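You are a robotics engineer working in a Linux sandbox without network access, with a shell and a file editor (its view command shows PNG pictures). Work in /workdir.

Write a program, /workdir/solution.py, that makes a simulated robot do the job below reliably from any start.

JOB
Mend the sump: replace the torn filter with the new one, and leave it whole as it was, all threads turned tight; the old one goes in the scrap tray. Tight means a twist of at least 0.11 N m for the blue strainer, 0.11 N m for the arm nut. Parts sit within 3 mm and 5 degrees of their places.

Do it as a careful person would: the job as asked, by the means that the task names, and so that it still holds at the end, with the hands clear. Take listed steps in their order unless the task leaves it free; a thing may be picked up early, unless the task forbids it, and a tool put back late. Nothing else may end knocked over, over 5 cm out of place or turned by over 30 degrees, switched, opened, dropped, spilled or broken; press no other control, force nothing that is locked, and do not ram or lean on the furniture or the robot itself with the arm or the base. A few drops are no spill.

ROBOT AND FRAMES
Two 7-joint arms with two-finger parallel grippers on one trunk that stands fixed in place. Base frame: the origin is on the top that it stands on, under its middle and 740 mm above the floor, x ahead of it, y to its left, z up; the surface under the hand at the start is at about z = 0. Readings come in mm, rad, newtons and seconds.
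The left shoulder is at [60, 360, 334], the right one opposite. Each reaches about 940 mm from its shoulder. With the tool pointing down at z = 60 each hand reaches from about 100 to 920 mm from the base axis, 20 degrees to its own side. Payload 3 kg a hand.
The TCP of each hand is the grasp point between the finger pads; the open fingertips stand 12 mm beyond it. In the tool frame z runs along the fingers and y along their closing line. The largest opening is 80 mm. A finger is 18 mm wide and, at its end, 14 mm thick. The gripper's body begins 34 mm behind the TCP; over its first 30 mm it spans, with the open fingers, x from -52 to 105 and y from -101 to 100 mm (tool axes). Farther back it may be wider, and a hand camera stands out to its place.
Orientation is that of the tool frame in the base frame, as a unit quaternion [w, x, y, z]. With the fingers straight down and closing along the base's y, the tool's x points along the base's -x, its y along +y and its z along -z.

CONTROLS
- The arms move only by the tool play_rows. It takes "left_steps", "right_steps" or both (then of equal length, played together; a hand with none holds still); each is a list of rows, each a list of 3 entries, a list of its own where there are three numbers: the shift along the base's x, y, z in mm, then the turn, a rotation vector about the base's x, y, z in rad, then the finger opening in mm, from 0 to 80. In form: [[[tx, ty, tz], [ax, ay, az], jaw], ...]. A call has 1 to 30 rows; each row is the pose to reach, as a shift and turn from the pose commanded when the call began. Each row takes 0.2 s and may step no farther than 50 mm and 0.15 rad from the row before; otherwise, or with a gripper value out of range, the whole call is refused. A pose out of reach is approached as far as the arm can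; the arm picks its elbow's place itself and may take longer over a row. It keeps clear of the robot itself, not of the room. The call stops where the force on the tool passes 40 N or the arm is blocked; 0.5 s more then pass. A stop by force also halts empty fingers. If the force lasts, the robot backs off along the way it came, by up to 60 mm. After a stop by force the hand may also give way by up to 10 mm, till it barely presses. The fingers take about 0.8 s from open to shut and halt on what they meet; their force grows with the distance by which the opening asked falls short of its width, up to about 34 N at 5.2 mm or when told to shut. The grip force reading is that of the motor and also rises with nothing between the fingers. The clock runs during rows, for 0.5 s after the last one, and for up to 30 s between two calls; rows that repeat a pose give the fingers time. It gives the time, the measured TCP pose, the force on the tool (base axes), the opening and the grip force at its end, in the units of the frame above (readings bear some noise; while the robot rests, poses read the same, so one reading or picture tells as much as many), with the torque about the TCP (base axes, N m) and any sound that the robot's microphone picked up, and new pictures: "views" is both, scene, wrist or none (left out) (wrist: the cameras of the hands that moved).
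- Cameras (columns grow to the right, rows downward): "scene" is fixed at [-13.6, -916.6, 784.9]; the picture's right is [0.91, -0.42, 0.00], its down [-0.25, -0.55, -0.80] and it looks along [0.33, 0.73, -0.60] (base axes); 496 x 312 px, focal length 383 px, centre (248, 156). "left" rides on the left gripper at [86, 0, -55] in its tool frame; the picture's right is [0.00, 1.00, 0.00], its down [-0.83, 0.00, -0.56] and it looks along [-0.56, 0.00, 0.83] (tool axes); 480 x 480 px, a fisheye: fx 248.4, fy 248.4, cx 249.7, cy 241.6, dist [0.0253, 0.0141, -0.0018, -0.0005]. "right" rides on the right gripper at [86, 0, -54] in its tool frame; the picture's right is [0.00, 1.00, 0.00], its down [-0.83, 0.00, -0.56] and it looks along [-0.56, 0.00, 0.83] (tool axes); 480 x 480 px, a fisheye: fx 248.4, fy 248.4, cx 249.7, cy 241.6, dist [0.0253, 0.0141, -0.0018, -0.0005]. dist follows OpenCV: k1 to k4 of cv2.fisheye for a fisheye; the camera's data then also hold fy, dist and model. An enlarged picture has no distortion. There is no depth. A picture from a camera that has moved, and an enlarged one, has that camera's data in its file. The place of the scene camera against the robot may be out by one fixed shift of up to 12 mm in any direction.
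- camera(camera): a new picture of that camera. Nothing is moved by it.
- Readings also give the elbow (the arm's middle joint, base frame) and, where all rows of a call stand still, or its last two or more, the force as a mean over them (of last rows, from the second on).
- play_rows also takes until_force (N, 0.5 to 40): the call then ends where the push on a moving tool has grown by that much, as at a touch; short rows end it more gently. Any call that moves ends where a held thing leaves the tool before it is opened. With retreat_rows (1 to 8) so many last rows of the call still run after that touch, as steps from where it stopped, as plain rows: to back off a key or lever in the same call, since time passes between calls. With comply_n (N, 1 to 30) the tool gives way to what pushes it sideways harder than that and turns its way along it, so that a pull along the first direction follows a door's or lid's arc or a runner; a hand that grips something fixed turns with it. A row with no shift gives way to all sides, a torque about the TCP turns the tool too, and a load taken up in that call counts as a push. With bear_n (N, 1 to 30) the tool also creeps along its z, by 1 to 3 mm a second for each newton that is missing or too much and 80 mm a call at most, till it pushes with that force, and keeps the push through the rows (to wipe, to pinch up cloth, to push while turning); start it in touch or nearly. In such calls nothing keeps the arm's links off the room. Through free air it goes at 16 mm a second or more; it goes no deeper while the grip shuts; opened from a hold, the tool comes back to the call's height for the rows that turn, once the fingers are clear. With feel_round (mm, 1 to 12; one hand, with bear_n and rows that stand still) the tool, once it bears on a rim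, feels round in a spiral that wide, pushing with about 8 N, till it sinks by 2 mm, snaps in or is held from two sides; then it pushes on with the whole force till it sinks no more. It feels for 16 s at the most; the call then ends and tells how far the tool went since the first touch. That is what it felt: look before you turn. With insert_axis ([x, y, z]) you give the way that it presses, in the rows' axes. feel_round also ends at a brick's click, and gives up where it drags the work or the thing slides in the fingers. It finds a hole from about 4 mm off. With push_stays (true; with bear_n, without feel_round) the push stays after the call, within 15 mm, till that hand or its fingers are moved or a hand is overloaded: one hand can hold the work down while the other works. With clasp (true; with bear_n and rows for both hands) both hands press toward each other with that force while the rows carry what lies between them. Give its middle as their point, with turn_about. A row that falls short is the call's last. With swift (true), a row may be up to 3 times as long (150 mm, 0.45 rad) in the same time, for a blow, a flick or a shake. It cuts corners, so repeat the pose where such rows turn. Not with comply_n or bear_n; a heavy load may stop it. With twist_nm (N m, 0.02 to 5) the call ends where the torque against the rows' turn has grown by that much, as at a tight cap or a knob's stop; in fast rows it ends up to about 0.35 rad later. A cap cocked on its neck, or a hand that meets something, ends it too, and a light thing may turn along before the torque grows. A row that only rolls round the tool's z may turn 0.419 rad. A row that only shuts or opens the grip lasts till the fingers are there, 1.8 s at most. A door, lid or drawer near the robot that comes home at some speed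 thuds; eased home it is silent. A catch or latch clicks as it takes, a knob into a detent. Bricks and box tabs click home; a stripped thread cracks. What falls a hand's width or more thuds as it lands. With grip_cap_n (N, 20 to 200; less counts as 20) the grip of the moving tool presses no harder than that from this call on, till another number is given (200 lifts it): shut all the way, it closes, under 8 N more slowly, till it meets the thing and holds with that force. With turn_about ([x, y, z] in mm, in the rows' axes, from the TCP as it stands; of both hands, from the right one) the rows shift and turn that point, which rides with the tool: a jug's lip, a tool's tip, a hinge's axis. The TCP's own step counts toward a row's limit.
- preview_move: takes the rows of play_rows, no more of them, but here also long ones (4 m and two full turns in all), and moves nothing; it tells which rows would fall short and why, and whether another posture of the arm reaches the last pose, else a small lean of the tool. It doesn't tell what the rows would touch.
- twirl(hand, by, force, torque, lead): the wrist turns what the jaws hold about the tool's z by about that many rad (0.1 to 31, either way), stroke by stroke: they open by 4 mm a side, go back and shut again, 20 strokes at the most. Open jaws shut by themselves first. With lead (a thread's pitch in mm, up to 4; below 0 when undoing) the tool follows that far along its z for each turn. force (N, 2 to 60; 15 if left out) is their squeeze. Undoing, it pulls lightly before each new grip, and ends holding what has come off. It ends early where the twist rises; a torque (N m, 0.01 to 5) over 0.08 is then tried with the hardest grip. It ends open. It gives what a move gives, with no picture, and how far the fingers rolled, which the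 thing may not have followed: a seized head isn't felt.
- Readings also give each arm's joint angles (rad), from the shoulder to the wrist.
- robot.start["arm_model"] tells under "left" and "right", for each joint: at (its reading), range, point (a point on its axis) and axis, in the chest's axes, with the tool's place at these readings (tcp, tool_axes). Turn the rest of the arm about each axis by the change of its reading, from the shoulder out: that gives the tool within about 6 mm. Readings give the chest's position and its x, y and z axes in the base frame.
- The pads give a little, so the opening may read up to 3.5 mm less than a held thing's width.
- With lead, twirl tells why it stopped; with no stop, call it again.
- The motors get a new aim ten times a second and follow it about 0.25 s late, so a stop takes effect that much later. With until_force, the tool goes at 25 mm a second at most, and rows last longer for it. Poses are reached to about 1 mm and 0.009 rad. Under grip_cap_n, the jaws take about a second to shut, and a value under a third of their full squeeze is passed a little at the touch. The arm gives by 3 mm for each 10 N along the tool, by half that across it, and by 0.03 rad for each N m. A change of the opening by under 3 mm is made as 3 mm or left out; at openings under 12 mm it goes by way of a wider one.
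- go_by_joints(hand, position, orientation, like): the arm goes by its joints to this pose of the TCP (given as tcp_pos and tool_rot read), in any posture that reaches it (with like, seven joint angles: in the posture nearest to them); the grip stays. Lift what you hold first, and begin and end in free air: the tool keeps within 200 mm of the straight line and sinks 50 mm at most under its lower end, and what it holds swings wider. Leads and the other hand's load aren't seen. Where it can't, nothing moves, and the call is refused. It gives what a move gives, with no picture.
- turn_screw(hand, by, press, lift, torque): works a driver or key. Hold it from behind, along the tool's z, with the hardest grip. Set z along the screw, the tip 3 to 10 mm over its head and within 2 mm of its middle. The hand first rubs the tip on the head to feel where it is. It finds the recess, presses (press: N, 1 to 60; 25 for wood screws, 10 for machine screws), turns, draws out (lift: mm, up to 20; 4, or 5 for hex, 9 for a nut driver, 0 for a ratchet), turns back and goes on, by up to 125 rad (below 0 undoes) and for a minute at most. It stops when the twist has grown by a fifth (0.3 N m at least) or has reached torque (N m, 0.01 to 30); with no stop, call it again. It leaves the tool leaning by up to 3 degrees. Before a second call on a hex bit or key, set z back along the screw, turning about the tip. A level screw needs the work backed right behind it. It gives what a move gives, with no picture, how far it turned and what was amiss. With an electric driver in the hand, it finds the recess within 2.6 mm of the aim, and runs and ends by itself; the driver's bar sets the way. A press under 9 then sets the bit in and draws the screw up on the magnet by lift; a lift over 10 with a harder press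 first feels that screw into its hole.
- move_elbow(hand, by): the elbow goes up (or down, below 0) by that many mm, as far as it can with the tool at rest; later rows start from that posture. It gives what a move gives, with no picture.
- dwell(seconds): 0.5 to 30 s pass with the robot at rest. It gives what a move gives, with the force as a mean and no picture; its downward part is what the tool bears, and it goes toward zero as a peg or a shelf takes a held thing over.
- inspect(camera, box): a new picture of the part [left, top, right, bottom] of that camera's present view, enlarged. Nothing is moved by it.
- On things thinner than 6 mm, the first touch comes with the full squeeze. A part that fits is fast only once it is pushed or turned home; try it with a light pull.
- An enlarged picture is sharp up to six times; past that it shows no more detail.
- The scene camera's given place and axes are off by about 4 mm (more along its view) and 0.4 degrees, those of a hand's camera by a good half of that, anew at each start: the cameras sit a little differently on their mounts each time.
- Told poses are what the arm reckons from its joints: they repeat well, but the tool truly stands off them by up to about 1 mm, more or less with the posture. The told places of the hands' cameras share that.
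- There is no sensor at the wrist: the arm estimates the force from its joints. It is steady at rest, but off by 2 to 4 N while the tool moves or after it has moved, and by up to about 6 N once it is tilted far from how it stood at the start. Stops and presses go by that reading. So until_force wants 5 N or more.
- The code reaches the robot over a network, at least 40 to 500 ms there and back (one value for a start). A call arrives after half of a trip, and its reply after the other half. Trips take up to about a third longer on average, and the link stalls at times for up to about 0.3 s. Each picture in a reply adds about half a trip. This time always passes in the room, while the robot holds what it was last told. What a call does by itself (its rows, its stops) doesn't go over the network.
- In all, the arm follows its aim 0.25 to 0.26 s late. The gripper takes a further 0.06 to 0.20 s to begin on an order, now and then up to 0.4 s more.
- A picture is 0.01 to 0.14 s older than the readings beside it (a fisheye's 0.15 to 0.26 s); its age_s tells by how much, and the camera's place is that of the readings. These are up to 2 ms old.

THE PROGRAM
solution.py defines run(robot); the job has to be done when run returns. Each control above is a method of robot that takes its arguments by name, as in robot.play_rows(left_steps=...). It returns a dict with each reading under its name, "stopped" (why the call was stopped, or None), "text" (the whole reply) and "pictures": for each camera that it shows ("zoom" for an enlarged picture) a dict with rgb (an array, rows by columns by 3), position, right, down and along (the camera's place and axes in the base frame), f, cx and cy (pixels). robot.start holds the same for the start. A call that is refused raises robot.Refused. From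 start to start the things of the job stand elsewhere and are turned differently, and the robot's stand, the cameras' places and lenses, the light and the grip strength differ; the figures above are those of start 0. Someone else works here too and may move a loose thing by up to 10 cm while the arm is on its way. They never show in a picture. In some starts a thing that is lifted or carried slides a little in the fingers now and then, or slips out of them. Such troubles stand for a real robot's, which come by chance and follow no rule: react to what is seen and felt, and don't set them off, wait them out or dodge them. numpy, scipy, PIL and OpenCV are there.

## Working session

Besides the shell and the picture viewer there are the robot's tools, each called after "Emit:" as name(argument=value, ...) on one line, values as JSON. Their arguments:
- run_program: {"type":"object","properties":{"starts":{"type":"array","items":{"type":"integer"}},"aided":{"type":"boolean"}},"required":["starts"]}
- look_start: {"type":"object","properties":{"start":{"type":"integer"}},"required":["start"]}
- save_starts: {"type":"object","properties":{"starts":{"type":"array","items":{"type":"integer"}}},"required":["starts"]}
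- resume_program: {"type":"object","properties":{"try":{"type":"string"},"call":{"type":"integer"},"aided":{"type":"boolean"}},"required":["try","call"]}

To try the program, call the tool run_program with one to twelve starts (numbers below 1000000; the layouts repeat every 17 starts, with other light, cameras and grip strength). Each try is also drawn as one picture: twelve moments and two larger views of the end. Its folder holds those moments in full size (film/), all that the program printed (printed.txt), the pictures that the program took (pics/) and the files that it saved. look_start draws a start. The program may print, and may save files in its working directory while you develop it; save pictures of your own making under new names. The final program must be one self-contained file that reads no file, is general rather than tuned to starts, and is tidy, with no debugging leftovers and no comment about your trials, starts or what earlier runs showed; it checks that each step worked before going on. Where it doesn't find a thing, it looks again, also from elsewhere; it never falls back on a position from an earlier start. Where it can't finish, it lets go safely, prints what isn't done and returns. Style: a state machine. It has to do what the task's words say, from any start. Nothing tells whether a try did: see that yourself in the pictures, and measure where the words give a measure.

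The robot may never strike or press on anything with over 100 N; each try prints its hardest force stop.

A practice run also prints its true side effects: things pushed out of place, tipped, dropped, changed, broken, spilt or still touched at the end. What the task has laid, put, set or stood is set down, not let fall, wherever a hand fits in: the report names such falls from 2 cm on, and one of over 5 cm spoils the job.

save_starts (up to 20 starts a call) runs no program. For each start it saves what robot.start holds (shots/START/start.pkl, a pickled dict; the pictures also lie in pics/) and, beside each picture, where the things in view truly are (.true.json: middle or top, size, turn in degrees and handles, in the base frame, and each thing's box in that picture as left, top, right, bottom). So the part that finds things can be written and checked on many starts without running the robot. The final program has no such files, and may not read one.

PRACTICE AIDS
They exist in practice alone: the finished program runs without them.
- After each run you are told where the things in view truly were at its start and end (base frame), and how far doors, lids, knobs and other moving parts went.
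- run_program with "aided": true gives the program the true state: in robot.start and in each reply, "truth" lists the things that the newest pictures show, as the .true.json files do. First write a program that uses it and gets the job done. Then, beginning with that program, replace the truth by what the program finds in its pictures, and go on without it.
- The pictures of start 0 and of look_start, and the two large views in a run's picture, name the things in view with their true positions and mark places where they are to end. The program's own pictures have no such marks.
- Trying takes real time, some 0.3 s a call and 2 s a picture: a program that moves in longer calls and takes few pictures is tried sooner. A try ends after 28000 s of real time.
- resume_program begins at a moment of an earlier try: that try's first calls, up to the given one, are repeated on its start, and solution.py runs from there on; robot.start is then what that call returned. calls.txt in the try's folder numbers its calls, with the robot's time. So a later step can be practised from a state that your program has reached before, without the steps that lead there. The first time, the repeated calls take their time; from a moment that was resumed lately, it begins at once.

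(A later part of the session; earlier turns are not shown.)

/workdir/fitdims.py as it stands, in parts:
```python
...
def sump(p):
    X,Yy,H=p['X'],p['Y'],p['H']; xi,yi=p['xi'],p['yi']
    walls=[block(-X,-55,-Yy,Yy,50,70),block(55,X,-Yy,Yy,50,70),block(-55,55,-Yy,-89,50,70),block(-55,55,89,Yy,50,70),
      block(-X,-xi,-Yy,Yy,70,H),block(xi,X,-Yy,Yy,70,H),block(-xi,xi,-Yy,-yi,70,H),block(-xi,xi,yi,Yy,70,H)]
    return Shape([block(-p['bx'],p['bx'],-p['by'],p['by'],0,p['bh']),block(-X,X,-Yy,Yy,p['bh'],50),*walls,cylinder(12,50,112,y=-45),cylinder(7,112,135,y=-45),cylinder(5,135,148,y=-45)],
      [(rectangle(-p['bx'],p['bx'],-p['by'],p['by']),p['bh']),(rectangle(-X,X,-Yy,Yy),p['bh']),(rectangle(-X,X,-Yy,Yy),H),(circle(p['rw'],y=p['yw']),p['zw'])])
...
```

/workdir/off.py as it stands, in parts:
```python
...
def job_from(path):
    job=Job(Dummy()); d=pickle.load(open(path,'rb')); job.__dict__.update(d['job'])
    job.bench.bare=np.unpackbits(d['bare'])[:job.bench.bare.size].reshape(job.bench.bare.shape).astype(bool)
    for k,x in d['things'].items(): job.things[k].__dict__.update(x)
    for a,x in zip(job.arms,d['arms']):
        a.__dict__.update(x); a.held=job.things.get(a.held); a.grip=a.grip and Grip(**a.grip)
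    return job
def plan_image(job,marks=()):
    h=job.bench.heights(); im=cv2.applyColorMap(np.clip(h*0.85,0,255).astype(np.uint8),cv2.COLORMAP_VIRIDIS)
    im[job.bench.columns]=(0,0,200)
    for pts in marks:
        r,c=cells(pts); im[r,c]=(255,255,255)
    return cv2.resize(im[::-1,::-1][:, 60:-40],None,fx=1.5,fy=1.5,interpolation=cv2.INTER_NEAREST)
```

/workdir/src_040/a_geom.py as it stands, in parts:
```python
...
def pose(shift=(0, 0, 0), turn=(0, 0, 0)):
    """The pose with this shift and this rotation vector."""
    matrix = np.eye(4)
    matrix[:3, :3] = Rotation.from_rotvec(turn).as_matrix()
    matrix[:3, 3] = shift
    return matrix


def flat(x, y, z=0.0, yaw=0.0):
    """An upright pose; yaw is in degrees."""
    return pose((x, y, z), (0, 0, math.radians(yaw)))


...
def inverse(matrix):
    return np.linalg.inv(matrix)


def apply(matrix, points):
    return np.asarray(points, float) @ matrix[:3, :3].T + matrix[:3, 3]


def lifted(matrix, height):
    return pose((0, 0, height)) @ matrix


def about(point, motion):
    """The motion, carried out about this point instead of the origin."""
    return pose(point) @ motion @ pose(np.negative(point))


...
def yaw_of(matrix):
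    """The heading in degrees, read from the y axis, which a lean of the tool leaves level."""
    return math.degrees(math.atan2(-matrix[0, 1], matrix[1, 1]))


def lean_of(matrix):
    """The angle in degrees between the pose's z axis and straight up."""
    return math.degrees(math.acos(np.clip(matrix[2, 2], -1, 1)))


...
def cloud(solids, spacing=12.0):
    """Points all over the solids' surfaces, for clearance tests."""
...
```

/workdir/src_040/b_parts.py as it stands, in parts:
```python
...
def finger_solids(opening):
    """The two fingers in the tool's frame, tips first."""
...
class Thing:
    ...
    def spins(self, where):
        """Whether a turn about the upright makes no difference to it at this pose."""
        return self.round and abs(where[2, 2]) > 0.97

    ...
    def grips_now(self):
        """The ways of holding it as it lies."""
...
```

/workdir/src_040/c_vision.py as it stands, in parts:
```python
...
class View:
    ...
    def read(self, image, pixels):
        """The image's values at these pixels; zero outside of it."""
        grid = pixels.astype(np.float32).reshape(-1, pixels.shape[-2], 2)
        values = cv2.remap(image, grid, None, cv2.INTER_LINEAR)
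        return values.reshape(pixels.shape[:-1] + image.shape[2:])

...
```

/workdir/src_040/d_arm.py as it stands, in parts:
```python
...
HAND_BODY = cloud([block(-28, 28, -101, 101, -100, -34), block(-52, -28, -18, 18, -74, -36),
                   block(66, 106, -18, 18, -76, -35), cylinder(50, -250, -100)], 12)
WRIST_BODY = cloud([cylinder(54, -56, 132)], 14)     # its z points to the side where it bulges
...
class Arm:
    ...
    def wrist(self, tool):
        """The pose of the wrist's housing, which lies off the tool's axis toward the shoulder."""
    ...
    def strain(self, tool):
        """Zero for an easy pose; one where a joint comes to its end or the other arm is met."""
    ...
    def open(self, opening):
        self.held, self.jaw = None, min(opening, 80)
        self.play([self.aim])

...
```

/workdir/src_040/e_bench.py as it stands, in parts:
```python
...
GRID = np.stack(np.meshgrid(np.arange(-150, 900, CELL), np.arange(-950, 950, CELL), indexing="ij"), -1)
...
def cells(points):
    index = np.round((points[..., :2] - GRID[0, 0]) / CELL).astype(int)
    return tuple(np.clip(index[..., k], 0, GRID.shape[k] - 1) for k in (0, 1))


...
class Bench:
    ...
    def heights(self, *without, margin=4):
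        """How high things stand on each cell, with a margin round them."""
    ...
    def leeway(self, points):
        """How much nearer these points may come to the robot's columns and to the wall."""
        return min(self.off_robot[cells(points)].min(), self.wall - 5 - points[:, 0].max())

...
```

```bash
cd /workdir && cat src/g_fitter.py src/z_dev.py; cat off.py drops2.py lg.sh t9.py
```

```text
# ---------------------------------------------------------------------------------------------
# Taking, screwing and putting
# ---------------------------------------------------------------------------------------------

HAND_OVER = 0.45            # what setting a thing down for a better stance costs
MEETING_POINT = (340, 0, 450)   # where the hands pass a thing in the air
STOP_TWIST = 0.35           # N m; ends a stroke of the wrist
TIGHT = 0.11 + 0.07         # N m; what the job asks for, and a margin for the reading's noise
PROBES = [(radius * math.cos(angle), radius * math.sin(angle))      # offsets tried at a seat's rim
          for radius, count in ((0, 2), (1.6, 6), (3.2, 8))
          for angle in np.linspace(0, math.tau, count, endpoint=False)]


def most_upright(thing, grip):
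    """The thing as upright as it can be set on the table from this grip."""
    tilts = np.arange(-55, 36)
    ups = -np.c_[np.sin(np.radians(tilts)), np.zeros(len(tilts)), np.cos(np.radians(tilts))]
    clear = ((hand_points(grip.opening) @ ups.T).min(0)
             > (apply(grip.pose, thing.shape.corners) @ ups.T).min(0) + 1.2)
    uprightness = ups @ grip.pose[:3, 2]
    if thing.reversible or not thing.round:
        uprightness = abs(uprightness)
    tilt = tilts[np.argmax(uprightness + 10 * clear)]
    return thing.resting(tool_pose((0, 0, 0), 0, tilt) @ grip.pose)


class Fitter(Scout):
    def __init__(self, robot):
        super().__init__(robot)
        self.kept_free = []     # a place for handing things over

    # -- taking

    def doubt(self, thing):
        """Have the thing looked for anew, unless it is known to be in the sump."""
        if thing.fell or not thing.seated:
            thing.lose(thing.pose, fell=True)

    def stances(self, thing, where, grips, in_sump):
        """For each arm and each of the grips, the best stance at where."""
        heights = self.bench.heights(thing, *(self.bench.in_sump() if in_sump else ()))
        return [self.bench.stance(arm, thing, grip, where, heights, in_sump)
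                for arm in self.arms for grip in grips]

    def plan(self, thing, goal, in_sump):
        """The stance in which to take the thing, and the one for its goal if it must change hands."""
        grips = thing.grips_now()
        self.bench.slope, self.bench.corner = None, thing.pose[:3, 3]
        gives = None if goal is None else self.stances(thing, goal, grips, in_sump)
        for self.bench.slope in SLOPES:
            takes = self.stances(thing, thing.pose, grips, thing.seated)
            if any(take.tool is not None for take in takes):
                break
        for take in takes:
            take.cost += 0.3 * (not take.grip.for_sump) + thing.tipped(most_upright(thing, take.grip)) / 50
        gives = gives or takes
        take, give = min(zip(takes, gives), key=lambda pair: pair[0].cost + pair[1].cost)
        best_take, best_give = (min(options, key=lambda s: s.cost) for options in (takes, gives))
        if best_take.tool is None:
            self.doubt(thing)
        if best_take.tool is None or best_give.tool is None:
            self.bench.barred.clear()
            raise Trouble(f"no hand can get at the {thing.name} or its place")
        if take.cost + give.cost > best_take.cost + best_give.cost + HAND_OVER:
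            return best_take, best_give
        return take, None

    def approach(self, thing, goal, in_sump):
        """Bring an open hand over the thing. Returns the plan for it."""
        upright = thing.is_upright()
        for _ in range(4):
            take, give = self.plan(thing, goal, in_sump)
            arm, planned = take.arm, thing.pose
            arm.jaw = take.grip.opening
            if thing.seated:
                take.tool = arm.sump @ inverse(self.sump.pose) @ take.tool
                self.travel(arm, lifted(take.tool, 45), take.tool)
                return take, give
            for height in (110, 40):
                self.travel(arm, lifted(take.tool, height), take.tool)
                self.sight(arm, thing)
                if thing.is_upright() != upright:
                    raise Trouble(f"the {thing.name} doesn't lie as it seemed to")
                tool = thing.motion(planned, thing.pose) @ take.tool
                if gap(tool, take.tool) > 12 or angle_between(tool, take.tool) > 10:
                    break
            else:
                take.tool = tool
                return take, give
        raise Trouble(f"the {thing.name} doesn't stay where it was seen")

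    def grasp(self, thing, take):
        """Come down round the thing and shut the fingers on it."""
        arm, z = take.arm, take.tool[2, 3]
        arm.settle(lifted(take.tool, min(thing.shape.top(thing.pose) + 21, arm.aim[2, 3]) - z))
        if arm.feel(z) and arm.tool[2, 3] > z + 2.5:
            raise Trouble(f"the fingers met something on their way down to the {thing.name}")
        arm.shut_on(thing, take.grip)
        if take.grip.askew:
            view, turns = arm.photograph(), range(-60, 61, 15)
            starts = [about(arm.tool[:3, 3], flat(0, 0, 0, turn)) @ thing.pose for turn in turns]
            fits = [fit_edges([view], thing.shape, start) for start in starts]
            where = max(fits, key=lambda fit: fit[1])[0]
            arm.grip = replace(arm.grip, pose=inverse(arm.tool) @ where)
        elif not thing.seated:
            where, share = seen_in_hand(arm.photograph(), arm)
            if share < 0.35 or gap(where, arm.carried()) > 8:
                raise Trouble(f"the {thing.name} isn't between the fingers as it should be")

    def lift_out(self, arm):
        """Draw the held thing straight up, clear of what it stood in."""
        thing, z = arm.held, arm.aim[2, 3]
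        rise = 12.0
        if thing.seated or thing.perched:
            rise = np.clip(self.sump.shape.top(self.sump.pose) + 8 - thing.pose[2, 3], 12, thing.entry + 40)
        if arm.feel(z + rise, force=20):
            arm.feel(z)
            raise Trouble(f"the {thing.name} doesn't come free")
        thing.lose(thing.pose)
        self.bench.slope = None

    def fetch(self, thing, goal=None, in_sump=False):
        """Get the thing into a hand that can take it to goal; returns that arm."""
        for _ in range(3):
            take, give = self.approach(thing, goal, in_sump)
            arm = take.arm
            try:
                self.grasp(thing, take)
            except Trouble:
                arm.held = None
                self.doubt(thing)
                raise
            if thing.seated and thing.pitch:
                self.unscrew(arm)
            self.lift_out(arm)
            if give is None:
                return arm
            self.set_down(arm, self.bench.spot(thing, thing.rests[0], [take, give], arm.aim[:3, 3]))
        raise Trouble(f"the {thing.name} can't be handed over")

    # -- holding

    def check_grip(self, arm):
        """See how the held thing sits in the fingers; it may have slid. Returns the view."""
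        view, thing, before = self.look(arm), arm.held, arm.carried()
        where, share = seen_in_hand(view, arm)
        shift, turned = apply(where, thing.middle) - apply(before, thing.middle), angle_between(where, before)
        if share > 0.4:
            now = where if turned > 3 else pose(shift) @ before
            arm.grip = replace(arm.grip, pose=inverse(arm.tool) @ now)
            if turned > 7 or np.linalg.norm(shift) > 8:
                raise Trouble(f"the {thing.name} has slid in the fingers")
        return view

    def withdraw(self, arm):
        """Open the fingers and draw them up clear of what they held."""
        if arm.opening > 3:
            arm.open(max(arm.jaw, arm.opening + 14))
        if arm.feel(arm.aim[2, 3] + 32, force=12):
            raise Trouble(f"the {arm.side} hand caught on something")

    # -- threads

    def stroke_yaws(self, arm, thing):
        """The tool's yaws between which it can turn the thing in the sump."""
        if thing.seat_yaws:
            return [yaw_of(arm.sump) + yaw for yaw in thing.seat_yaws]
        easy = arm.easy_yaw(apply(arm.sump, thing.seat[:3, 3]))
        return easy - 90, easy + 90

    def stroke_to(self, arm, thing, end):
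        """The turn in degrees from the tool's yaw to the first (0) or last (1) yaw of a stroke."""
        yaws = self.stroke_yaws(arm, thing)
        return yaws[end] - np.mean(yaws) - wrapped(yaw_of(arm.aim) - np.mean(yaws))

    def new_grip(self, arm, thing, end):
        """Let go of a threaded part, turn to one end of the stroke and take it again."""
        grip = thing.grips[0]
        self.note_sump(self.sump.pose)
        arm.open(grip.width + 12)
        arm.spin(self.stroke_to(arm, thing, end))
        arm.move(tool_pose((arm.sump @ thing.in_sump() @ inverse(grip.pose))[:3, 3], yaw_of(arm.aim)))
        arm.shut_on(thing, grip)

    def on_thread(self, arm):
        """Whether the held part withstands a light pull."""
        start = arm.aim
        if not arm.feel(start[2, 3] + 8, force=9):
            return False
        arm.move(start)
        return True

    def unscrew(self, arm):
        """Turn the held part back stroke by stroke, till it comes free."""
        thing = arm.held
        thing.fitted = False
        for _ in range(8 + 3 * round(thing.thread / thing.pitch)):
            stroke = self.stroke_to(arm, thing, 1)
            arm.spin(stroke)
            thing.undone = min(thing.undone + thing.pitch * stroke / 360, thing.thread)
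            if not self.on_thread(arm):
                return
            self.new_grip(arm, thing, 0)
        raise Trouble(f"the {thing.name} doesn't come off its thread")

    def tighten(self, arm, thing, axis):
        """Turn the part on slowly, till the grip slips on it, and let go. Returns the twist that it bore.

        No torque stop is used here: the wrist swings back after one, and may undo the part again.
        """
        self.new_grip(arm, thing, 1)
        arm.screw(-20, axis, 0, step=2.5)
        holding = arm.twist
        arm.open(thing.grips[0].width + 12)
        return holding - arm.twist

    def proves_tight(self, arm, thing, axis):
        """Whether the part bears the twist that the job asks for, twice running."""
        for _ in range(2):
            twist = self.tighten(arm, thing, axis)
            if twist < TIGHT:
                return False
        print(f"The {thing.name} is tight: it bore {twist:.2f} N m.")
        return True

    def screw_in(self, arm):
        """Turn the held part down its thread stroke by stroke, till it is tight."""
        thing = arm.held
        axis = apply(arm.sump, thing.seat[:3, 3])
        for _ in range(10 + 3 * round(thing.thread / thing.pitch)):
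            turned = arm.screw(self.stroke_to(arm, thing, 0), axis, thing.pitch, twist_nm=STOP_TWIST)
            if not thing.seated and not self.on_thread(arm):
                thing.fell = True
                raise Trouble(f"the {thing.name} didn't take its thread")
            thing.seated, thing.undone = True, max(thing.undone + thing.pitch * turned / 360, 0.0)
            if thing.undone < thing.pitch / 4 and self.proves_tight(arm, thing, axis):
                thing.undone = 0.0
                return
            self.new_grip(arm, thing, 1)
        raise Trouble(f"the {thing.name} doesn't turn tight")

    # -- putting

    def set_down(self, arm, where):
        """Set the held thing on the table or in the tray, and see how it has come to rest."""
        thing, level = arm.held, arm.held.shape.bottom(where)
        tool = self.bench.stance(arm, thing, arm.grip, where, self.bench.heights()).tool
        if tool is None:
            raise Trouble(f"the {arm.side} hand can't get the {thing.name} to its place")
        self.travel(arm, tool, tool)
        self.check_grip(arm)
        z = arm.tool[2, 3] + level - thing.shape.bottom(arm.carried())
        if self.bench.headroom(apply(lifted(tool, z - tool[2, 3]), arm.body()), self.bench.heights()) < -5:
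            raise Trouble(f"the place for the {thing.name} is no longer free")
        if not arm.feel(z - 20, slow=30) or arm.tool[2, 3] > z + 10:
            self.bench.bare[disc(where[:3, 3], 40)] = False
            raise Trouble(f"the {thing.name} didn't come to stand")
        self.note_rest(thing, arm.carried(), level)
        arm.open(arm.opening + 13)
        room = apply(arm.tool, arm.body())[:, 2].min() - level
        arm.feel(arm.aim[2, 3] - np.clip(room, 1, 4), force=5)      # strips off what clings to a pad
        self.withdraw(arm)
        self.travel(arm, lifted(tool, 60))
        self.sight(arm, thing)

    def note_rest(self, thing, where, level):
        """The thing is let go at where; it will settle upright unless it leans far."""
        thing.fell = lean_of(where) > 10
        x, y, _ = apply(where, thing.middle)
        thing.pose = where if thing.fell else flat(x, y, level, yaw_of(where))

    def put_aside(self, arm):
        """Set the held thing on a free spot, as upright as the grip allows."""
        rest = most_upright(arm.held, arm.grip)
        near = arm.aim[:3, 3] if arm.held.tipped(rest) < 14 else MIDDLE
        self.set_down(arm, self.bench.spot(arm.held, rest, [Stance(arm, arm.grip)], near, self.kept_free))

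    def pass_over(self, giver, taker):
        """Pass the held thing to the other hand, which takes it from the far side; both end aloft."""
        thing = giver.held
        self.travel(giver, giver.aloft(0, 350))
        self.check_grip(giver)
        giver.move(tool_pose(MEETING_POINT, -90 * giver.mirror, 90))
        self.straighten(taker)
        facing = tool_pose(MEETING_POINT, -90 * taker.mirror, 90)

        def awkwardness(grip):
            tool = giver.carried() @ inverse(grip.pose)
            return angle_between(tool, facing) + abs(abs(tool[2, 3] - giver.tool[2, 3]) - 110) / 10

        grip = min(thing.grips, key=awkwardness)
        taker.jaw, back = grip.opening, pose((0, 0, -70))
        taker.move(giver.carried() @ inverse(grip.pose) @ back)
        where, share, _ = fit_edges([taker.photograph()], thing.shape, giver.carried(), (), NEARLY_THERE,
                                    reaches=FROM_AFAR)
        tool = (where if share > 0.5 else giver.carried()) @ inverse(grip.pose)
        try:
            if taker.play(taker.path(taker.aim, tool, 5), until_force=7):
                raise Trouble(f"the fingers met something on their way to the {thing.name}")
            taker.shut_on(thing, grip)
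        except Trouble:
            taker.open(grip.opening)
            taker.move(tool @ back, 20)
            raise
        giver.open(giver.grip.opening)
        giver.move(giver.aim @ back, 20)
        for arm in (giver, taker):
            arm.move(arm.aloft(0, 350))

    def line_up(self, arm, place):
        """The tool pose that puts the held part at this place in the sump, by one picture of both."""
        view = self.check_grip(arm)
        sump, share, _ = self.fit_sump([view], arm.sump, arm.load(), freedom=NEARLY_LEVEL, reaches=FROM_NEAR)
        mouth = place[:3, 3] + [0, 0, arm.held.entry]
        error = (apply(sump, mouth) - apply(arm.sump, mouth)) * [1, 1, 0]
        if share < 0.4 or np.linalg.norm(error) > 4:
            error = np.zeros(3)
        return pose(error) @ arm.sump @ place @ inverse(arm.grip.pose)

    def insert(self, arm):
        """Lower the held part into its seat, or on to the start of its thread."""
        thing = arm.held
        yaw = thing.seat_yaws[0] if thing.seat_yaws else 0
        if thing.pitch:
            yaw = self.stroke_yaws(arm, thing)[1] - yaw_of(arm.sump)
        place, entry = lifted(thing.seat @ flat(0, 0, 0, yaw), thing.thread), thing.entry - thing.thread
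        tool = arm.sump @ place @ inverse(arm.grip.pose)
        self.travel(arm, tool, tool)
        for x, y in PROBES:
            if x == y == 0:
                tool = self.line_up(arm, place)
            z = tool[2, 3]
            if arm.aim[2, 3] > z + entry + 12:
                arm.move(lifted(tool, arm.aim[2, 3] - z))
                if arm.feel(z + entry + 5):
                    break
            arm.settle(pose((x, y, entry + 5)) @ tool)
            if arm.feel(z - 7) and abs(arm.tool[2, 3] - z) < 3:
                thing.undone = thing.thread
                return
            if arm.feel(z + entry + 5, force=15):
                break
        raise Trouble(f"the {thing.name} doesn't go into its seat")


# ======================= dev layer (not part of the final program) =======================
import pickle, os, traceback, time, sys, builtins
DEV = dict(n=0, clock=0.0, job=None, state=None, truth=None, log=None, visits=None)
def dlog(*a):
    DEV['log'].write(f"[{DEV['n']:3d} {DEV['clock']:6.1f}] " + ' '.join(str(x) for x in a) + '\n'); DEV['log'].flush()
def dpose(T):
    if T is None: return 'None'
    return '(%.1f %.1f %.1f y%.1f l%.1f)' % (*T[:3, 3], yaw_of(T), lean_of(T))
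def dtool(T): return '(%.1f %.1f %.1f y%.1f l%.1f)' % (*T[:3, 3], yaw_of(T), 180 - lean_of(T)) if T is not None else 'None'
class Proxy:
    def __init__(s, r): s.r = r; s.start = r.start; s.Refused = r.Refused
    def __getattr__(s, name):
        f = getattr(s.r, name)
        def call(**kw):
            DEV['n'] += 1
            try: rep = f(**kw)
            except Exception as e:
                dlog(name, 'REFUSED', e); raise
            DEV['clock'] = rep.get('clock', DEV['clock'])
            if 'truth' in rep and rep.get('pictures'): DEV['truth'] = rep['truth']
            h = 'left' if 'left_steps' in kw or kw.get('hand') == 'left' else 'right'
            extra = [x[:230] for x in rep['text'].split('\n') if not x.startswith(('left_', 'right_', 'clock', 'chest', 'stops so', 'head pan')) and 'joints allow' not in x]
            if h + '_tcp_pos' in rep and name != 'camera':
                q = rep[h + '_tool_rot']; T = pose(rep[h + '_tcp_pos'], Rotation.from_quat([*q[1:], q[0]]).as_rotvec())
                opts = {k: v for k, v in kw.items() if not k.endswith('_steps') and k not in ('position', 'orientation', 'like', 'hand')}
                dlog('   ', sys._getframe(2 if name == 'play_rows' else 1).f_code.co_name, h[0], len(kw.get(h + '_steps', [])), opts or '', dtool(T), 'F', rep.get(h + '_mean force', rep[h + '_force']), 'Tz', rep[h + '_wrist_torque'][2], 'o', rep[h + '_opening'], 'J', [round(x, 1) for x in rep[h + '_joint angles']], extra or '')
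            elif name != 'camera' and 'every row is in reach' not in rep['text']: dlog('   ', name, extra)
            return rep
        return call
def dtruth():
    t = DEV['truth']
    return {x['name']: x for x in (t['things'] if isinstance(t, dict) else t or []) if 'centre' in x}
def dtrue(name):
    t = dtruth().get(name)
    return f"TRUE {t['centre']} y{t['yaw']} t{t.get('tilt')} {t.get('foot_top_z')}" if t else ''
_photo = Arm.photograph
def photograph(self):
    v = _photo(self); job = DEV['job']; f = sys._getframe(1); names = []
    while f and len(names) < 3:
        if f.f_code.co_name not in ('g', 'look'): names.append(f.f_code.co_name)
        f = f.f_back
    pickle.dump(dict(picture=v.picture, tool=v.tool, opening=self.opening, white=self.white, mount=self.mount, side=self.side, truth=dtruth(), state=DEV['state'], who=names[0], callers=names,
                     poses={k: t.pose for k, t in job.things.items()}, last={k: t.last for k, t in job.things.items()}, undone={k: t.undone for k, t in job.things.items()},
                     seated=[k for k, t in job.things.items() if t.seated], held=self.held and self.held.name, grip=self.grip and self.grip.pose, sump=self.sump),
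                open(f"v{DEV['n']:03d}.pkl", 'wb'))
    held = self.held and self.held.name
    dlog('  photo', '<'.join(names), *([held, 'believed', dpose(self.carried()), dtrue(held)] if held else []))
    return v
Arm.photograph = photograph
def dshow(x):
    if isinstance(x, Thing): return x.name + ':' + dpose(x.pose)
    if isinstance(x, Arm): return x.side
    if isinstance(x, Stance): return f'<{x.arm.side} {dtool(x.tool)} {x.cost:.2f}>'
    if isinstance(x, np.ndarray): return dpose(x) if x.shape == (4, 4) else str(np.round(x, 1))
    if isinstance(x, (list, tuple)): return '[' + ', '.join(dshow(y) for y in x) + ']'
    if isinstance(x, float): return '%.2f' % x
    return '.' if isinstance(x, (View, Shape)) else str(x)
def traced(cls, name):
    f = getattr(cls, name)
    def g(self, *a, **k):
        t0 = time.process_time(); r = f(self, *a, **k)
        names = [x.name for x in a if isinstance(x, Thing)] if name.startswith(('sight', 'find', 'locate', 'confirm', 'examine')) else []
        dlog(' ', name, dshow(a), '->', dshow(r), '%.1fs' % (time.process_time() - t0), *[dtrue(n) for n in names])
        return r
    setattr(cls, name, g)
for _c, _names in ((Job, 'plan sight locate fit_sump fetch set_down insert seen_in_hand line_up unscrew screw_in tighten confirm examine'), (Bench, 'spot')):
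    for _n in _names.split():
        if hasattr(_c, _n): traced(_c, _n)
_sih = seen_in_hand
def seen_in_hand(view, arm):
    r = _sih(view, arm); dlog('  seen_in_hand', dshow(r)); return r
DYN = 'pose last fell perched seated undone fitted'.split()
def dsave(job, state, thing):
    d = dict(state=state.name, thing=thing and thing.name, n=DEV['n'], things={k: {a: getattr(t, a) for a in DYN} for k, t in job.things.items()}, bare=np.packbits(job.bench.bare),
             job={k: v for k, v in job.__dict__.items() if k in ('kept_free', 'checked')},
             arms=[{k: (v.name if isinstance(v, Thing) else v.__dict__ if isinstance(v, Grip) else v) for k, v in a.__dict__.items() if k not in ('robot', 'play')} for a in job.arms])
    pickle.dump(d, open(f"state{DEV['n']:03d}.pkl", 'wb'))
_work = Job.work
def work(self, state, thing):
    DEV['state'] = state.name + ' ' + (thing.name if thing else ''); dsave(self, state, thing); dlog('STATE', DEV['state'])
    return _work(self, state, thing)
Job.work = work
_init, _next, _run = Job.__init__, Job.next_state, run
def init(job, robot):
    _init(job, robot); DEV['job'] = job
    if RESUME:
        d = pickle.load(open(RESUME, 'rb')); DEV['n'] = d['n']; job.__dict__.update(d['job'])
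        job.bench.bare = np.unpackbits(d['bare'])[:job.bench.bare.size].reshape(job.bench.bare.shape).astype(bool)
        job.bench.wall = GRID[job.bench.bare.sum(1) > 20, 0, 0].max(initial=0.0)
        for k, x in d['things'].items(): job.things[k].__dict__.update(x)
        for a, x in zip(job.arms, d['arms']):
            a.__dict__.update(x); a.held = job.things.get(a.held); a.grip = a.grip and Grip(**a.grip)
        DEV['first'] = State[d['state']], job.things.get(d['thing'])
    if HOOK: exec(open(HOOK).read(), dict(globals(), job=job, robot=robot))
Job.__init__ = init
Job.next_state = lambda job: DEV.pop('first', None) or _next(job)
def run(robot):
    DEV['log'] = open('log.txt', 'w')
    robot = Proxy(robot)
    if RESUME:
        s0 = pickle.load(open('/workdir/shots/0/start.pkl', 'rb')); robot.start = dict(s0, **{k: v for k, v in robot.start.items() if k != 'pictures'})
    said = Counter()
    def say(*a):
        dlog('PRINT', *a); said[a] += 1
        if said[a] <= 2: builtins.print(f"@{DEV['n']} {DEV['state']}:", ' '.join(a)[:110])
    globals()['print'] = say
    try: _run(robot)
    except SystemExit: pass
    except Exception:
        dlog(traceback.format_exc()); print('CRASH', traceback.format_exc().strip().split('\n')[-1][:200])
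"""Offline job: load a state file into a Job with a dummy robot."""
import pickle,glob,sys,time
for f in sorted(glob.glob('/workdir/src/[a-y]_*.py')): exec(compile(open(f).read(),f,'exec'))
class Dummy:
    Refused=KeyError
    start=pickle.load(open('/workdir/shots/0/start.pkl','rb'))
def job_from(path):
    job=Job(Dummy()); d=pickle.load(open(path,'rb')); job.__dict__.update(d['job'])
    job.bench.bare=np.unpackbits(d['bare'])[:job.bench.bare.size].reshape(job.bench.bare.shape).astype(bool)
    for k,x in d['things'].items(): job.things[k].__dict__.update(x)
    for a,x in zip(job.arms,d['arms']):
        a.__dict__.update(x); a.held=job.things.get(a.held); a.grip=a.grip and Grip(**a.grip)
    return job
def plan_image(job,marks=()):
    h=job.bench.heights(); im=cv2.applyColorMap(np.clip(h*0.85,0,255).astype(np.uint8),cv2.COLORMAP_VIRIDIS)
    im[job.bench.columns]=(0,0,200)
    for pts in marks:
        r,c=cells(pts); im[r,c]=(255,255,255)
    return cv2.resize(im[::-1,::-1][:, 60:-40],None,fx=1.5,fy=1.5,interpolation=cv2.INTER_NEAREST)
# practice only: let carried things fall on or beside the sump and the tray
import random, zlib
rng = random.Random(zlib.crc32(robot.start['pictures']['left']['rgb'].tobytes()) + SALT)
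plan = dict(d=None, left=MOST)
_lift = job.lift_out
def lift_out(arm):
    _lift(arm); plan['d'] = None
    if plan['left'] and (not ONLY or arm.held.name in ONLY) and not DEV['state'].startswith(('SET_R', 'TURN')) and rng.random() < CHANCE:
        plan['d'] = rng.uniform(8, 130); plan['tray'] = arm.held.name == 'torn filter' and rng.random() < 0.4
        if plan['tray']: plan['d'] = rng.uniform(35, 80)
job.lift_out = lift_out
def wrap(arm):
    real = arm.play
    def play(poses, **options):
        th = arm.held
        if plan['d'] is None or not th or th.pose is not None or options: return real(poses, **options)
        centre = job.tray.pose if plan['tray'] else job.sump.pose @ th.seat
        f = [gap(p @ arm.grip.pose, centre) - plan['d'] for p in [arm.aim] + poses]
        ks = [k for k in range(len(poses)) if f[k] * f[k + 1] < 0]
        if not ks: return real(poses, **options)
        k = ks[0]; a = ([arm.aim] + poses)[k]; mid = a.copy(); mid[:3, 3] += (poses[k][:3, 3] - a[:3, 3]) * f[k] / (f[k] - f[k + 1])
        plan['d'] = None; plan['left'] -= 1
        real(poses[:k] + [mid, mid]); rows = arm.rows_for([mid] * 2)
        for r in rows: r[2] = min(80.0, arm.grip.width + 25)
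        arm.note(robot.play_rows(**{arm.side + '_steps': rows}))
        dlog('INJECTED DROP', th.name, dpose(arm.carried()))
        real([arm.aim] * 2)
    arm.play = play
for a in job.arms: wrap(a)
#!/bin/bash
# lg.sh run from to [width]
awk -v a=$2 -v b=$3 '{n=substr($0,2,index($0,"]")-2); split(n,p," "); if ($0 ~ /^\[/) cur=p[1]+0; if (cur>=a && cur<=b) print}' /workdir/runs/$1*/log.txt | sed -e "s/the commanded pose now lies on the row's line, as far along as the tool got//; s/the force on the tool changed by as much as was asked/FORCE/; s/stopped in row/row/; s/ (left hand)//; s/ (right hand)//; s/'until_force'/uf/; s/, /,/g; s/   */ /g" | cut -c1-${4:-190}
import sys,pickle,cv2,numpy as np,glob
ims=[]
for a in sys.argv[1:]:
    run,n=a.split(':'); fs=sorted(glob.glob(f'runs/{run}/v*.pkl')); f=[x for x in fs if int(x[-7:-4])<=int(n)][-1]
    im=pickle.load(open(f,'rb'))['picture']['rgb'][:420,:,::-1].copy(); cv2.putText(im,run[4:]+' '+f[-7:-4],(5,16),0,0.55,(0,255,255),1); ims.append(im)
while len(ims)%3: ims.append(ims[0]*0)
cv2.imwrite('t.png',np.vstack([np.hstack(ims[k:k+3]) for k in range(0,len(ims),3)]))
```

```bash
cd /workdir && ls runs | cut -c1-3 | uniq -c | tr '\n' ';'; echo; for d in runs/0[2-4]*; do if [ -f $d/log.txt ] && ! grep -q INJECTED $d/log.txt; then grep -B3 -E "PRINT.*(slipped)" $d/log.txt | grep -E "play|follow|feel|spin|screw|PRINT" | sed 's/ J \[[^]]*\]//' | cut -c1-150 | sed "s|^|${d:5} |"; fi; done | head -120
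```

```text
      1 002;      1 003;      1 004;      1 005;      1 006;      1 007;      1 008;      1 009;      1 010;      1 011;      1 012;      1 013;      1 014;      1 015;      6 016;      1 017;      8 018;      1 019;     12 020;      1 021;      1 022;      3 024;     12 025;      1 026;     12 027;     12 029;     12 030;      1 031;      1 032;     12 033;     12 034;      1 035;      8 036;      8 037;     12 038;      1 039;      1 040;     12 041;
024_start23 [234  385.7]     feel l 30 {'until_force': 7.0} (510.3 -70.1 202.8 y-88.5 l0.2) F [-2.0, -3.4, 2.3] Tz 0.1 o 17.8 ['heard: thud', 'stopped in row 17 (
024_start23 [235  388.3] PRINT Trouble: the torn filter slipped in the left hand.
024_start25 [241  405.1]     feel l 17 {'until_force': 20} (320.5 -9.4 95.6 y-90.0 l0.3) F [0.5, 0.9, -1.2] Tz -0.08 o 10.3 ['stopped in row 7 (left hand): the he
024_start25 [242  407.8] PRINT Trouble: the torn filter slipped in the left hand.
025_start33 [217  442.7]     feel r 22 {'until_force': 20} (320.4 -53.9 130.7 y89.8 l0.0) F [0.4, -0.8, -1.3] Tz 0.02 o 9.8 ['stopped in row 10 (right hand): the 
025_start33 [218  445.6] PRINT Trouble: the steel screen slipped in the right hand.
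025_start35 [152  264.9]     follow r 17  (295.5 -64.2 178.3 y90.0 l0.2) F [-0.6, -0.1, 0.0] Tz -0.03 o 8.8 ['stopped in row 6 (right hand): the held thing left t
025_start35 [153  267.6] PRINT Trouble: the spray arm slipped in the right hand.
027_start41 [275  457.8]     follow r 30  (234.4 -485.8 171.4 y-36.2 l34.8) F [2.3, 0.8, 3.2] Tz 0.1 o 0.0 ['stopped in row 4 (right hand): the held thing left th
027_start41 [276  460.4] PRINT Trouble: the filter slipped in the right hand.
027_start48 [148  223.5]     follow l 21  (324.7 -76.0 177.3 y-74.4 l0.1) F [-1.1, 1.9, -1.6] Tz -0.12 o 0.0 ['stopped in row 9 (left hand): the held thing left t
027_start48 [149  226.0] PRINT Trouble: the spray arm slipped in the left hand.
034_start60 [152  235.5]     feel r 14 {'until_force': 20} (319.6 -95.6 155.8 y90.3 l0.2) F [-1.2, -0.5, -0.4] Tz 0.07 o 9.3 ['stopped in row 7 (right hand): the 
034_start60 [153  238.1] PRINT Trouble: the spray arm slipped in the right hand.
034_start60 [217  427.4]     feel r 14 {'until_force': 20} (321.4 -95.8 171.0 y90.2 l0.3) F [1.2, 0.9, -2.5] Tz -0.08 o 0.0 ['stopped in row 14 (right hand): the 
034_start60 [218  429.9] PRINT Trouble: the spray arm slipped in the right hand.
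036_start3 [256  451.8]     follow r 26  (391.1 69.8 211.1 y37.4 l0.1) F [0.3, -0.7, -1.7] Tz 0.06 o 15.2 ['stopped in row 5 (right hand): the held thing left th
036_start3 [257  454.5] PRINT Trouble: the torn filter slipped in the right hand.
036_start3 [297  522.5]     follow r 30  (104.3 115.2 158.7 y-168.9 l25.8) F [1.1, -0.2, -1.0] Tz -0.08 o 18.7 ['stopped in row 4 (right hand): the held thing le
036_start3 [298  525.2] PRINT Trouble: the torn filter slipped in the right hand.
036_start3 [445  793.0]     follow l 18  (382.7 134.7 136.5 y-36.9 l0.3) F [-0.1, 2.3, -0.5] Tz -0.02 o 0.0 ['heard: thud', 'stopped in row 8 (left hand): the he
036_start3 [446  795.7] PRINT Trouble: the blue strainer slipped in the left hand.
038_start75 [150  255.2]     follow l 20  (336.0 -106.2 177.8 y-121.3 l0.6) F [0.8, -1.2, 1.2] Tz -0.13 o 0.0 ['stopped in row 7 (left hand): the held thing left 
038_start75 [151  258.0] PRINT Trouble: the spray arm slipped in the left hand.
038_start77 [363  764.2]     follow l 22  (311.4 -251.5 207.6 y-108.7 l0.1) F [0.9, 1.5, 0.1] Tz 0.03 o 0.0 ['heard: thud', 'stopped in row 8 (left hand): the hel
038_start77 [364  767.2] PRINT Trouble: the blue strainer slipped in the left hand.
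038_start80 [445  878.5]     follow r 21  (231.0 169.4 135.6 y179.9 l0.2) F [1.2, -2.1, -0.5] Tz -0.12 o 0.0 ['stopped in row 4 (right hand): the held thing left 
038_start80 [446  881.3] PRINT Trouble: the spray arm slipped in the right hand.
038_start81 [229  415.0]     feel l 21 {'until_force': 20} (370.3 -161.2 124.4 y-90.1 l0.2) F [2.2, -1.9, 0.0] Tz -0.08 o 16.0 ['stopped in row 13 (left hand): th
038_start81 [230  417.7] PRINT Trouble: the torn filter slipped in the left hand.
039_start75 [417  826.1]     follow l 17  (349.2 151.4 110.3 y-80.9 l0.3) F [1.2, -1.0, 0.1] Tz -0.22 o 0.0 ['stopped in row 2 (left hand): the held thing left th
039_start75 [418  828.8] PRINT Trouble: the blue strainer slipped in the left hand.
039_start75 [514  998.9]     follow l 23  (290.0 90.1 126.6 y164.4 l0.1) F [0.7, -1.3, -0.7] Tz -0.12 o 0.0 ['stopped in row 4 (left hand): the held thing left th
039_start75 [515 1001.6] PRINT Trouble: the spray arm slipped in the left hand.
```

```bash
cd /workdir && for s in 86 88 89 90 91 96 97 98; do echo "== $s"; grep -E "STATE|PRINT|INJECTED" runs/041_start$s/log.txt | cut -c1-120 | awk '{k=$0; sub(/^\[[^]]*\] /,"",k); c[k]++; if (c[k]<=2) print}' | grep -vE "STATE (RECOVER|SURVEY)" | tr '\n' '|' | sed 's/STATE //g; s/PRINT Trouble: //g; s/  */ /g' | cut -c1-1500; echo; done
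```

```text
== 86
[ 37 52.9] TAKE_OFF arm nut|[140 218.7] TAKE_OFF spray arm|[161 260.7] TAKE_OFF blue strainer|[205 339.1] TAKE_OFF steel screen|[226 387.2] SCRAP torn filter|[276 477.9] PUT_IN filter|[316 541.9] INJECTED DROP filter (354.1 6.1 91.7 y-89.1 l0.1)|[318 546.4] the filter slipped in the left hand.|[319 549.4] FIND filter|[322 551.3] SET_RIGHT filter|[348 596.8] PUT_IN filter|[390 664.8] INJECTED DROP filter (351.1 32.7 91.3 y-87.7 l0.3)|[392 669.3] the filter slipped in the left hand.|[393 672.3] FIND filter|[396 674.2] SET_RIGHT filter|[470 796.7] PUT_IN steel screen|[496 844.1] PUT_IN blue strainer|[542 919.7] PRINT The blue strainer is tight: it bore 0.56 N m.|[547 925.5] PUT_IN spray arm|[551 925.5] there is no clear way for the left hand.|[553 930.7] PUT_IN spray arm|[601 1006.0] PUT_IN arm nut|[615 1026.2] INJECTED DROP arm nut (372.0 -105.2 163.1 y164.5 l0.3)|[617 1030.5] the arm nut slipped in the right hand.|[618 1033.5] FIND arm nut|[627 1049.0] SET_RIGHT arm nut|[627 1049.0] no hand can get at the arm nut or its place.|[627 1049.0] FIND arm nut|[642 1090.1] SET_RIGHT arm nut|[642 1090.1] no hand can get at the arm nut or its place.|[706 1253.3] PRINT Giving up: can't find the arm nut.|[709 1260.4] PRINT Not in place: arm nut|

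== 88
[ 37 49.6] TAKE_OFF arm nut|[132 193.9] INJECTED DROP arm nut (315.9 -100.1 165.5 y-49.5 l0.3)|[134 198.0] the arm nut slipped in the left hand.|[135 201.0] FIND arm nut|[154 251.0] TAKE_OFF spray arm|[167 278.3] INJECTED DROP spray arm (348.6 -156.9 162.7 y-2.4 l0.1)|[169 282.6] the spray arm slipped in the left hand.|[170 285.5] FIND spray arm|[173 287.3] TAKE_OFF blue strainer|[198 322.7] INJECTED DROP blue strainer (332.1 -53.2 107.0 y-63.0 l0.0)|[200 327.0] the blue strainer slipped in the left hand.|[201 329.9] FIND blue strainer|[220 378.7] TAKE_OFF steel screen|[237 410.6] SCRAP torn filter|[287 501.1] PUT_IN filter|[335 576.8] PUT_IN steel screen|[362 621.8] PUT_IN blue strainer|[436 724.0] PRINT The blue strainer is tight: it bore 0.43 N m.|[441 729.2] TURN_OVER spray arm|[441 729.2] no hand can get at the spray arm or its place.|[443 733.3] FIND spray arm|[446 735.8] TURN_OVER spray arm|[446 735.8] no hand can get at the spray arm or its place.|[458 743.4] PRINT Giving up: can't find the spray arm.|[461 750.0] PRINT Not in place: spray arm, arm nut|

== 89
[ 37 58.5] TAKE_OFF arm nut|[132 221.1] INJECTED DROP arm nut (418.1 -137.9 164.4 y-55.4 l0.3)|[134 225.6] the arm nut slipped in the left hand.|[135 229.0] FIND arm nut|[138 231.9] TAKE_OFF spray arm|[151 261.7] INJECTED DROP spray arm (363.9 -154.2 163.3 y-18.7 l0.2)|[153 266.5] the spray arm slipped in the right hand.|[154 269.7] FIND spray arm|[157 271.5] TAKE_OFF blue strainer|[196 344.5] TAKE_OFF steel screen|[217 394.1] SCRAP torn filter|[270 495.7] PUT_IN filter|[288 530.3] INJECTED DROP filter (313.1 -45.2 163.6 y-96.3 l0.1)|[290 534.9] the filter slipped in the left hand.|[290 534.9] FIND filter|[299 550.2] SET_RIGHT filter|[325 616.9] PUT_IN filter|[373 698.9] PUT_IN steel screen|[399 748.3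] PUT_IN blue strainer|[445 828.2] PRINT The blue strainer is tight: it bore 0.49 N m.|[450 834.2] PUT_IN spray arm|[502 920.8] SET_RIGHT arm nut|[502 920.8] no hand can get at the arm nut or its place.|[504 927.7] FIND arm nut|[507 932.1] SET_RIGHT arm nut|[507 932.1] no hand can get at the arm nut or its place.|[519 951.3] PRINT Giving up: can't find the arm nut.|[522 960.9] PRINT Not in place: arm nut|

== 90
[ 37 57.0] TAKE_OFF arm nut|[136 232.5] INJECTED DROP arm nut (316.2 -14.2 165.5 y161.0 l0.2)|[138 236.9] the arm nut slipped in the right hand.|[139 240.1] FIND arm nut|[148 255.7] SET_RIGHT arm nut|[148 255.7] no hand can get at the arm nut or its place.|[148 255.7] FIND arm nut|[157 290.0] TAKE_OFF spray arm|[174 323.7] TAKE_OFF blue strainer|[211 396.0] TAKE_OFF steel screen|[224 428.7] INJECTED DROP steel screen (328.9 -68.5 163.4 y0.1 l0.2)|[226 433.1] the steel screen slipped in the right hand.|[227 436.2] FIND steel screen|[236 449.7] SET_RIGHT steel screen|[258 507.2] SCRAP torn filter|[308 600.5] PUT_IN filter|[326 632.9] INJECTED DROP filter (405.8 -103.4 91.9 y-97.5 l0.2)|[328 637.3] the filter slipped in the left hand.|[329 640.4] FIND filter|[332 642.4] SET_RIGHT filter|[359 694.9] PUT_IN filter|[408 777.0] PUT_IN steel screen|[434 825.0] PUT_IN blue strainer|[480 908.8] PRINT The blue strainer is tight: it bore 0.40 N m.|[485 914.8] PUT_IN spray arm|[511 963.1] SET_RIGHT arm nut|[514 966.9] the arm nut isn't where it was.|[525 988.3] TAKE_OFF spray arm|[542 1035.9] no hand can get at the arm nut or its place.|[559 1085.9] PUT_IN spray arm|[613 1206.1] PRINT Giving up: can't find the arm nut.|[616 1214.5] PRINT Not in place: arm nut|

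== 91
[ 37 53.8] TAKE_OFF arm nut|[140 217.8] TAKE_OFF spray arm|[161 260.9] TAKE_OFF blue strainer|[205 336.4] TAKE_OFF steel screen|[226 382.3] SCRAP torn filter|[240 412.3] INJECTED DROP torn filter (374.9 -44.8 90.9 y-90.0 l0.1)|[242 416.8] the torn filter slipped in the left hand.|[243 419.7] FIND torn filter|[252 434.2] SET_RIGHT torn filter|[252 434.2] no hand can get at the torn filter or its place.|[252 434.2] FIND torn filter|[261 468.1] SET_RIGHT torn filter|[261 468.1] no hand can get at the torn filter or its place.|[297 604.2] PRINT Giving up: can't find the torn filter.|[300 629.1] PRINT Not in place: torn filter, filter, steel screen, blue strainer, spray arm, arm nut|

== 96
[ 37 51.6] TAKE_OFF arm nut|[132 200.4] INJECTED DROP arm nut (389.9 -93.2 165.6 y-17.0 l0.3)|[134 204.6] the arm nut slipped in the left hand.|[135 207.6] FIND arm nut|[138 211.2] TAKE_OFF spray arm|[159 251.5] TAKE_OFF blue strainer|[203 325.6] TAKE_OFF steel screen|[216 356.0] INJECTED DROP steel screen (331.2 -60.9 162.9 y-0.0 l0.3)|[218 360.2] the steel screen slipped in the right hand.|[219 363.2] FIND steel screen|[228 375.3] SET_RIGHT steel screen|[250 430.9] SCRAP torn filter|[263 460.9] INJECTED DROP torn filter (333.9 -62.7 163.1 y-91.3 l0.0)|[265 465.1] the torn filter slipped in the left hand.|[265 465.1] FIND torn filter|[274 479.5] SET_RIGHT torn filter|[274 479.5] no hand can get at the torn filter or its place.|[274 479.5] FIND torn filter|[283 513.7] SET_RIGHT torn filter|[283 513.7] no hand can get at the torn filter or its place.|[319 644.1] PRINT Giving up: can't find the torn filter.|[322 669.4] PRINT Not in place: torn filter, filter, steel screen, blue strainer, spray arm, arm nut|

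== 97
[ 37 51.7] TAKE_OFF arm nut|[140 218.0] TAKE_OFF spray arm|[161 262.4] TAKE_OFF blue strainer|[205 339.7] TAKE_OFF steel screen|[226 386.2] SCRAP torn filter|[302 518.5] PUT_IN filter|[355 611.8] PUT_IN steel screen|[381 655.6] PUT_IN blue strainer|[427 728.7] PRINT The blue strainer is tight: it bore 0.73 N m.|[432 734.0] PUT_IN spray arm|[450 767.4] INJECTED DROP spray arm (296.8 -19.8 162.3 y26.5 l0.3)|[452 771.6] the spray arm slipped in the right hand.|[453 774.6] FIND spray arm|[456 776.5] TURN_OVER spray arm|[456 776.5] no hand can get at the spray arm or its place.|[456 776.5] FIND spray arm|[459 779.7] TURN_OVER spray arm|[459 779.7] no hand can get at the spray arm or its place.|[471 787.8] PRINT Giving up: can't find the spray arm.|[474 796.6] PRINT Not in place: spray arm, arm nut|

== 98
[ 37 50.0] TAKE_OFF arm nut|[132 196.8] INJECTED DROP arm nut (348.7 -197.0 165.8 y-29.0 l0.3)|[134 200.9] the arm nut slipped in the left hand.|[135 203.9] FIND arm nut|[144 219.3] TAKE_OFF spray arm|[161 250.2] TAKE_OFF blue strainer|[194 300.6] TAKE_OFF steel screen|[207 330.1] INJECTED DROP steel screen (427.6 -234.5 300.2 y-0.0 l0.2)|[209 334.2] the steel screen slipped in the right hand.|[209 334.2] FIND steel screen|[261 441.0] TURN_OVER steel screen|[261 441.0] no hand can get at the steel screen or its place.|[261 441.0] FIND steel screen|[317 578.6] SET_RIGHT steel screen|[330 620.1] the fingers didn't get hold of the steel screen.|[340 635.8] TURN_OVER steel screen|[343 656.8] the steel screen isn't where it was.|[361 698.2] the fingers didn't get hold of the steel screen.|[371 713.7] no hand can get at the steel screen or its place.|[423 837.3] SET_RIGHT steel screen|[437 884.3] PRINT Giving up: can't find the steel screen.|[440 893.0] PRINT Not in place: torn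 filter, filter, steel screen, blue strainer, spray arm, arm nut|
```

```bash
cd /workdir && for s in 91 96 89 97 88; do echo "== $s"; n=$(grep -n "no hand" runs/041_start$s/log.txt | tail -1 | cut -d: -f1); head -$n runs/041_start$s/log.txt | grep -E "STATE|examine|locate.*True" | tail -3 | cut -c1-230; ls runs/041_start$s/state* | tail -4 | tr '\n' ' '; echo; done
```

```text
== 91
[297  604.2]   photo examine<find<work
[297  604.2]   examine [torn filter:(337.2 -8.6 40.2 y160.6 l47.0), (336.8 -8.4 39.6 y158.3 l46.4)] -> True 18.2s TRUE [317.0, -9.0, 61.0] y-23.0 t46 [20.0, 103.0]
[297  604.2] STATE SET_RIGHT torn filter
runs/041_start91/state270.pkl runs/041_start91/state279.pkl runs/041_start91/state288.pkl runs/041_start91/state297.pkl 
== 96
[319  644.1]   photo examine<find<work
[319  644.1]   examine [torn filter:(327.1 -19.3 50.4 y123.2 l59.7), (327.0 -19.1 50.6 y136.0 l59.5)] -> True 19.0s TRUE [312.0, -2.0, 66.0] y73.0 t120 [23.0, 110.0]
[319  644.1] STATE SET_RIGHT torn filter
runs/041_start96/state292.pkl runs/041_start96/state301.pkl runs/041_start96/state310.pkl runs/041_start96/state319.pkl 
== 89
[519  951.3]   locate [., arm nut:(660.5 -118.3 20.6 y8.8 l180.0), [ 660.5 -118.3   20.6], 250, []] -> True 0.7s 
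[519  951.3]   examine [arm nut:(660.5 -118.3 20.6 y8.8 l180.0), (660.5 -118.3 20.6 y8.8 l180.0)] -> True 0.0s 
[519  951.3] STATE SET_RIGHT arm nut
runs/041_start89/state510.pkl runs/041_start89/state513.pkl runs/041_start89/state516.pkl runs/041_start89/state519.pkl 
== 97
[471  787.8]   locate [., spray arm:(442.4 72.6 21.5 y-171.7 l180.0), [442.4  72.6  21.5], 250, []] -> True 0.4s TRUE [441.0, 72.0, 11.0] y-82.0 t180 [0.0, 22.0]
[471  787.8]   examine [spray arm:(442.4 72.6 21.5 y-171.7 l180.0), (442.4 72.6 21.5 y-171.7 l180.0)] -> True 0.5s TRUE [441.0, 72.0, 11.0] y-82.0 t180 [0.0, 22.0]
[471  787.8] STATE TURN_OVER spray arm
runs/041_start97/state462.pkl runs/041_start97/state465.pkl runs/041_start97/state468.pkl runs/041_start97/state471.pkl 
== 88
[458  743.4]   locate [., spray arm:(142.9 -186.4 20.6 y-171.7 l90.0), [ 142.9 -186.3   20.6], 250, []] -> True 0.5s TRUE [131.0, -189.0, 20.0] y-81.0 t90 [0.0, 40.0]
[458  743.4]   examine [spray arm:(142.9 -186.4 20.6 y-171.7 l90.0), (142.9 -186.3 20.6 y-171.7 l90.0)] -> True 0.6s TRUE [131.0, -189.0, 20.0] y-81.0 t90 [0.0, 40.0]
[458  743.4] STATE TURN_OVER spray arm
runs/041_start88/state449.pkl runs/041_start88/state452.pkl runs/041_start88/state455.pkl runs/041_start88/state458.pkl 
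```

```bash
cd /workdir && python3 - <<'E'
import re
s=open('off.py').read()
s=s.replace("    for k,x in d['things']","    job.bench.wall=GRID[job.bench.bare.sum(1)>20,0,0].max(initial=0.0)\n    for k,x in d['things']")
s=s.replace("im[job.bench.columns]=(0,0,200)","im[job.bench.off_robot<0]=(0,0,200)")
open('off.py','w').write(s)
E
cat > why.py <<'E'
from off import *
cases=[('91',297,'torn filter'),('96',319,'torn filter'),('89',519,'arm nut'),('97',471,'spray arm'),('88',458,'spray arm'),('98',261,'steel screen')]
ims=[]
for s,n,name in cases:
    j=job_from(f'runs/041_start{s}/state{n}.pkl'); th=j.things[name]; b=j.bench
    b.corner=th.pose[:3,3]; b.slope=1.6
    h=b.heights(th)
    print('==',s,name,np.round(th.pose[:3,3]),'lean',round(lean_of(th.pose)),'wall',b.wall,'sump',np.round(j.sump.pose[:3,3]),round(yaw_of(j.sump.pose)),'axis in sump',np.round((inverse(j.sump.pose)@th.pose)[:3,2],2),np.round((inverse(j.sump.pose)@th.pose)[:3,3]))
    res=[]
    for arm in j.arms:
        for g in th.grips_now():
            tool=th.pose@inverse(g.pose); yaws=[0]
            if th.spins(th.pose): yaws=np.arange(0,360,15)
            for y in yaws:
                t=about(th.pose[:3,3],flat(0,0,0,y))@tool
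                c=max(arm.strain(t),arm.strain(lifted(t,100)))
                f=apply(t,cloud(finger_solids(g.opening),10)); hb=apply(t,HAND_BODY); w=apply(arm.wrist(t),WRIST_BODY)
                hr=[(p[:,2]-h[cells(p)]).min() for p in (f,hb,w)]; lw=b.leeway(np.r_[f,hb,w])
                res.append((min(min(hr),lw,(1.1-c)*30),arm.side,round(yaw_of(t)),round(180-lean_of(t)),g.opening,g.askew,round(c,2),np.round(hr),round(lw)))
    for r in sorted(res,key=lambda r:-r[0])[:4]: print('  ',r[1:])
    im=plan_image(j,[apply(th.pose,th.cloud)]); ims.append(cv2.resize(im,None,fx=0.6,fy=0.6,interpolation=cv2.INTER_AREA))
cv2.imwrite('t.png',np.vstack([np.hstack(ims[:3]),np.hstack(ims[3:])]))
E
python3 why.py
```

```text
Traceback (most recent call last):
  File "/workdir/why.py", line 6, in <module>
    b.corner=th.pose[:3,3]; b.slope=1.6
             ~~~~~~~^^^^^^
TypeError: 'NoneType' object is not subscriptable
```

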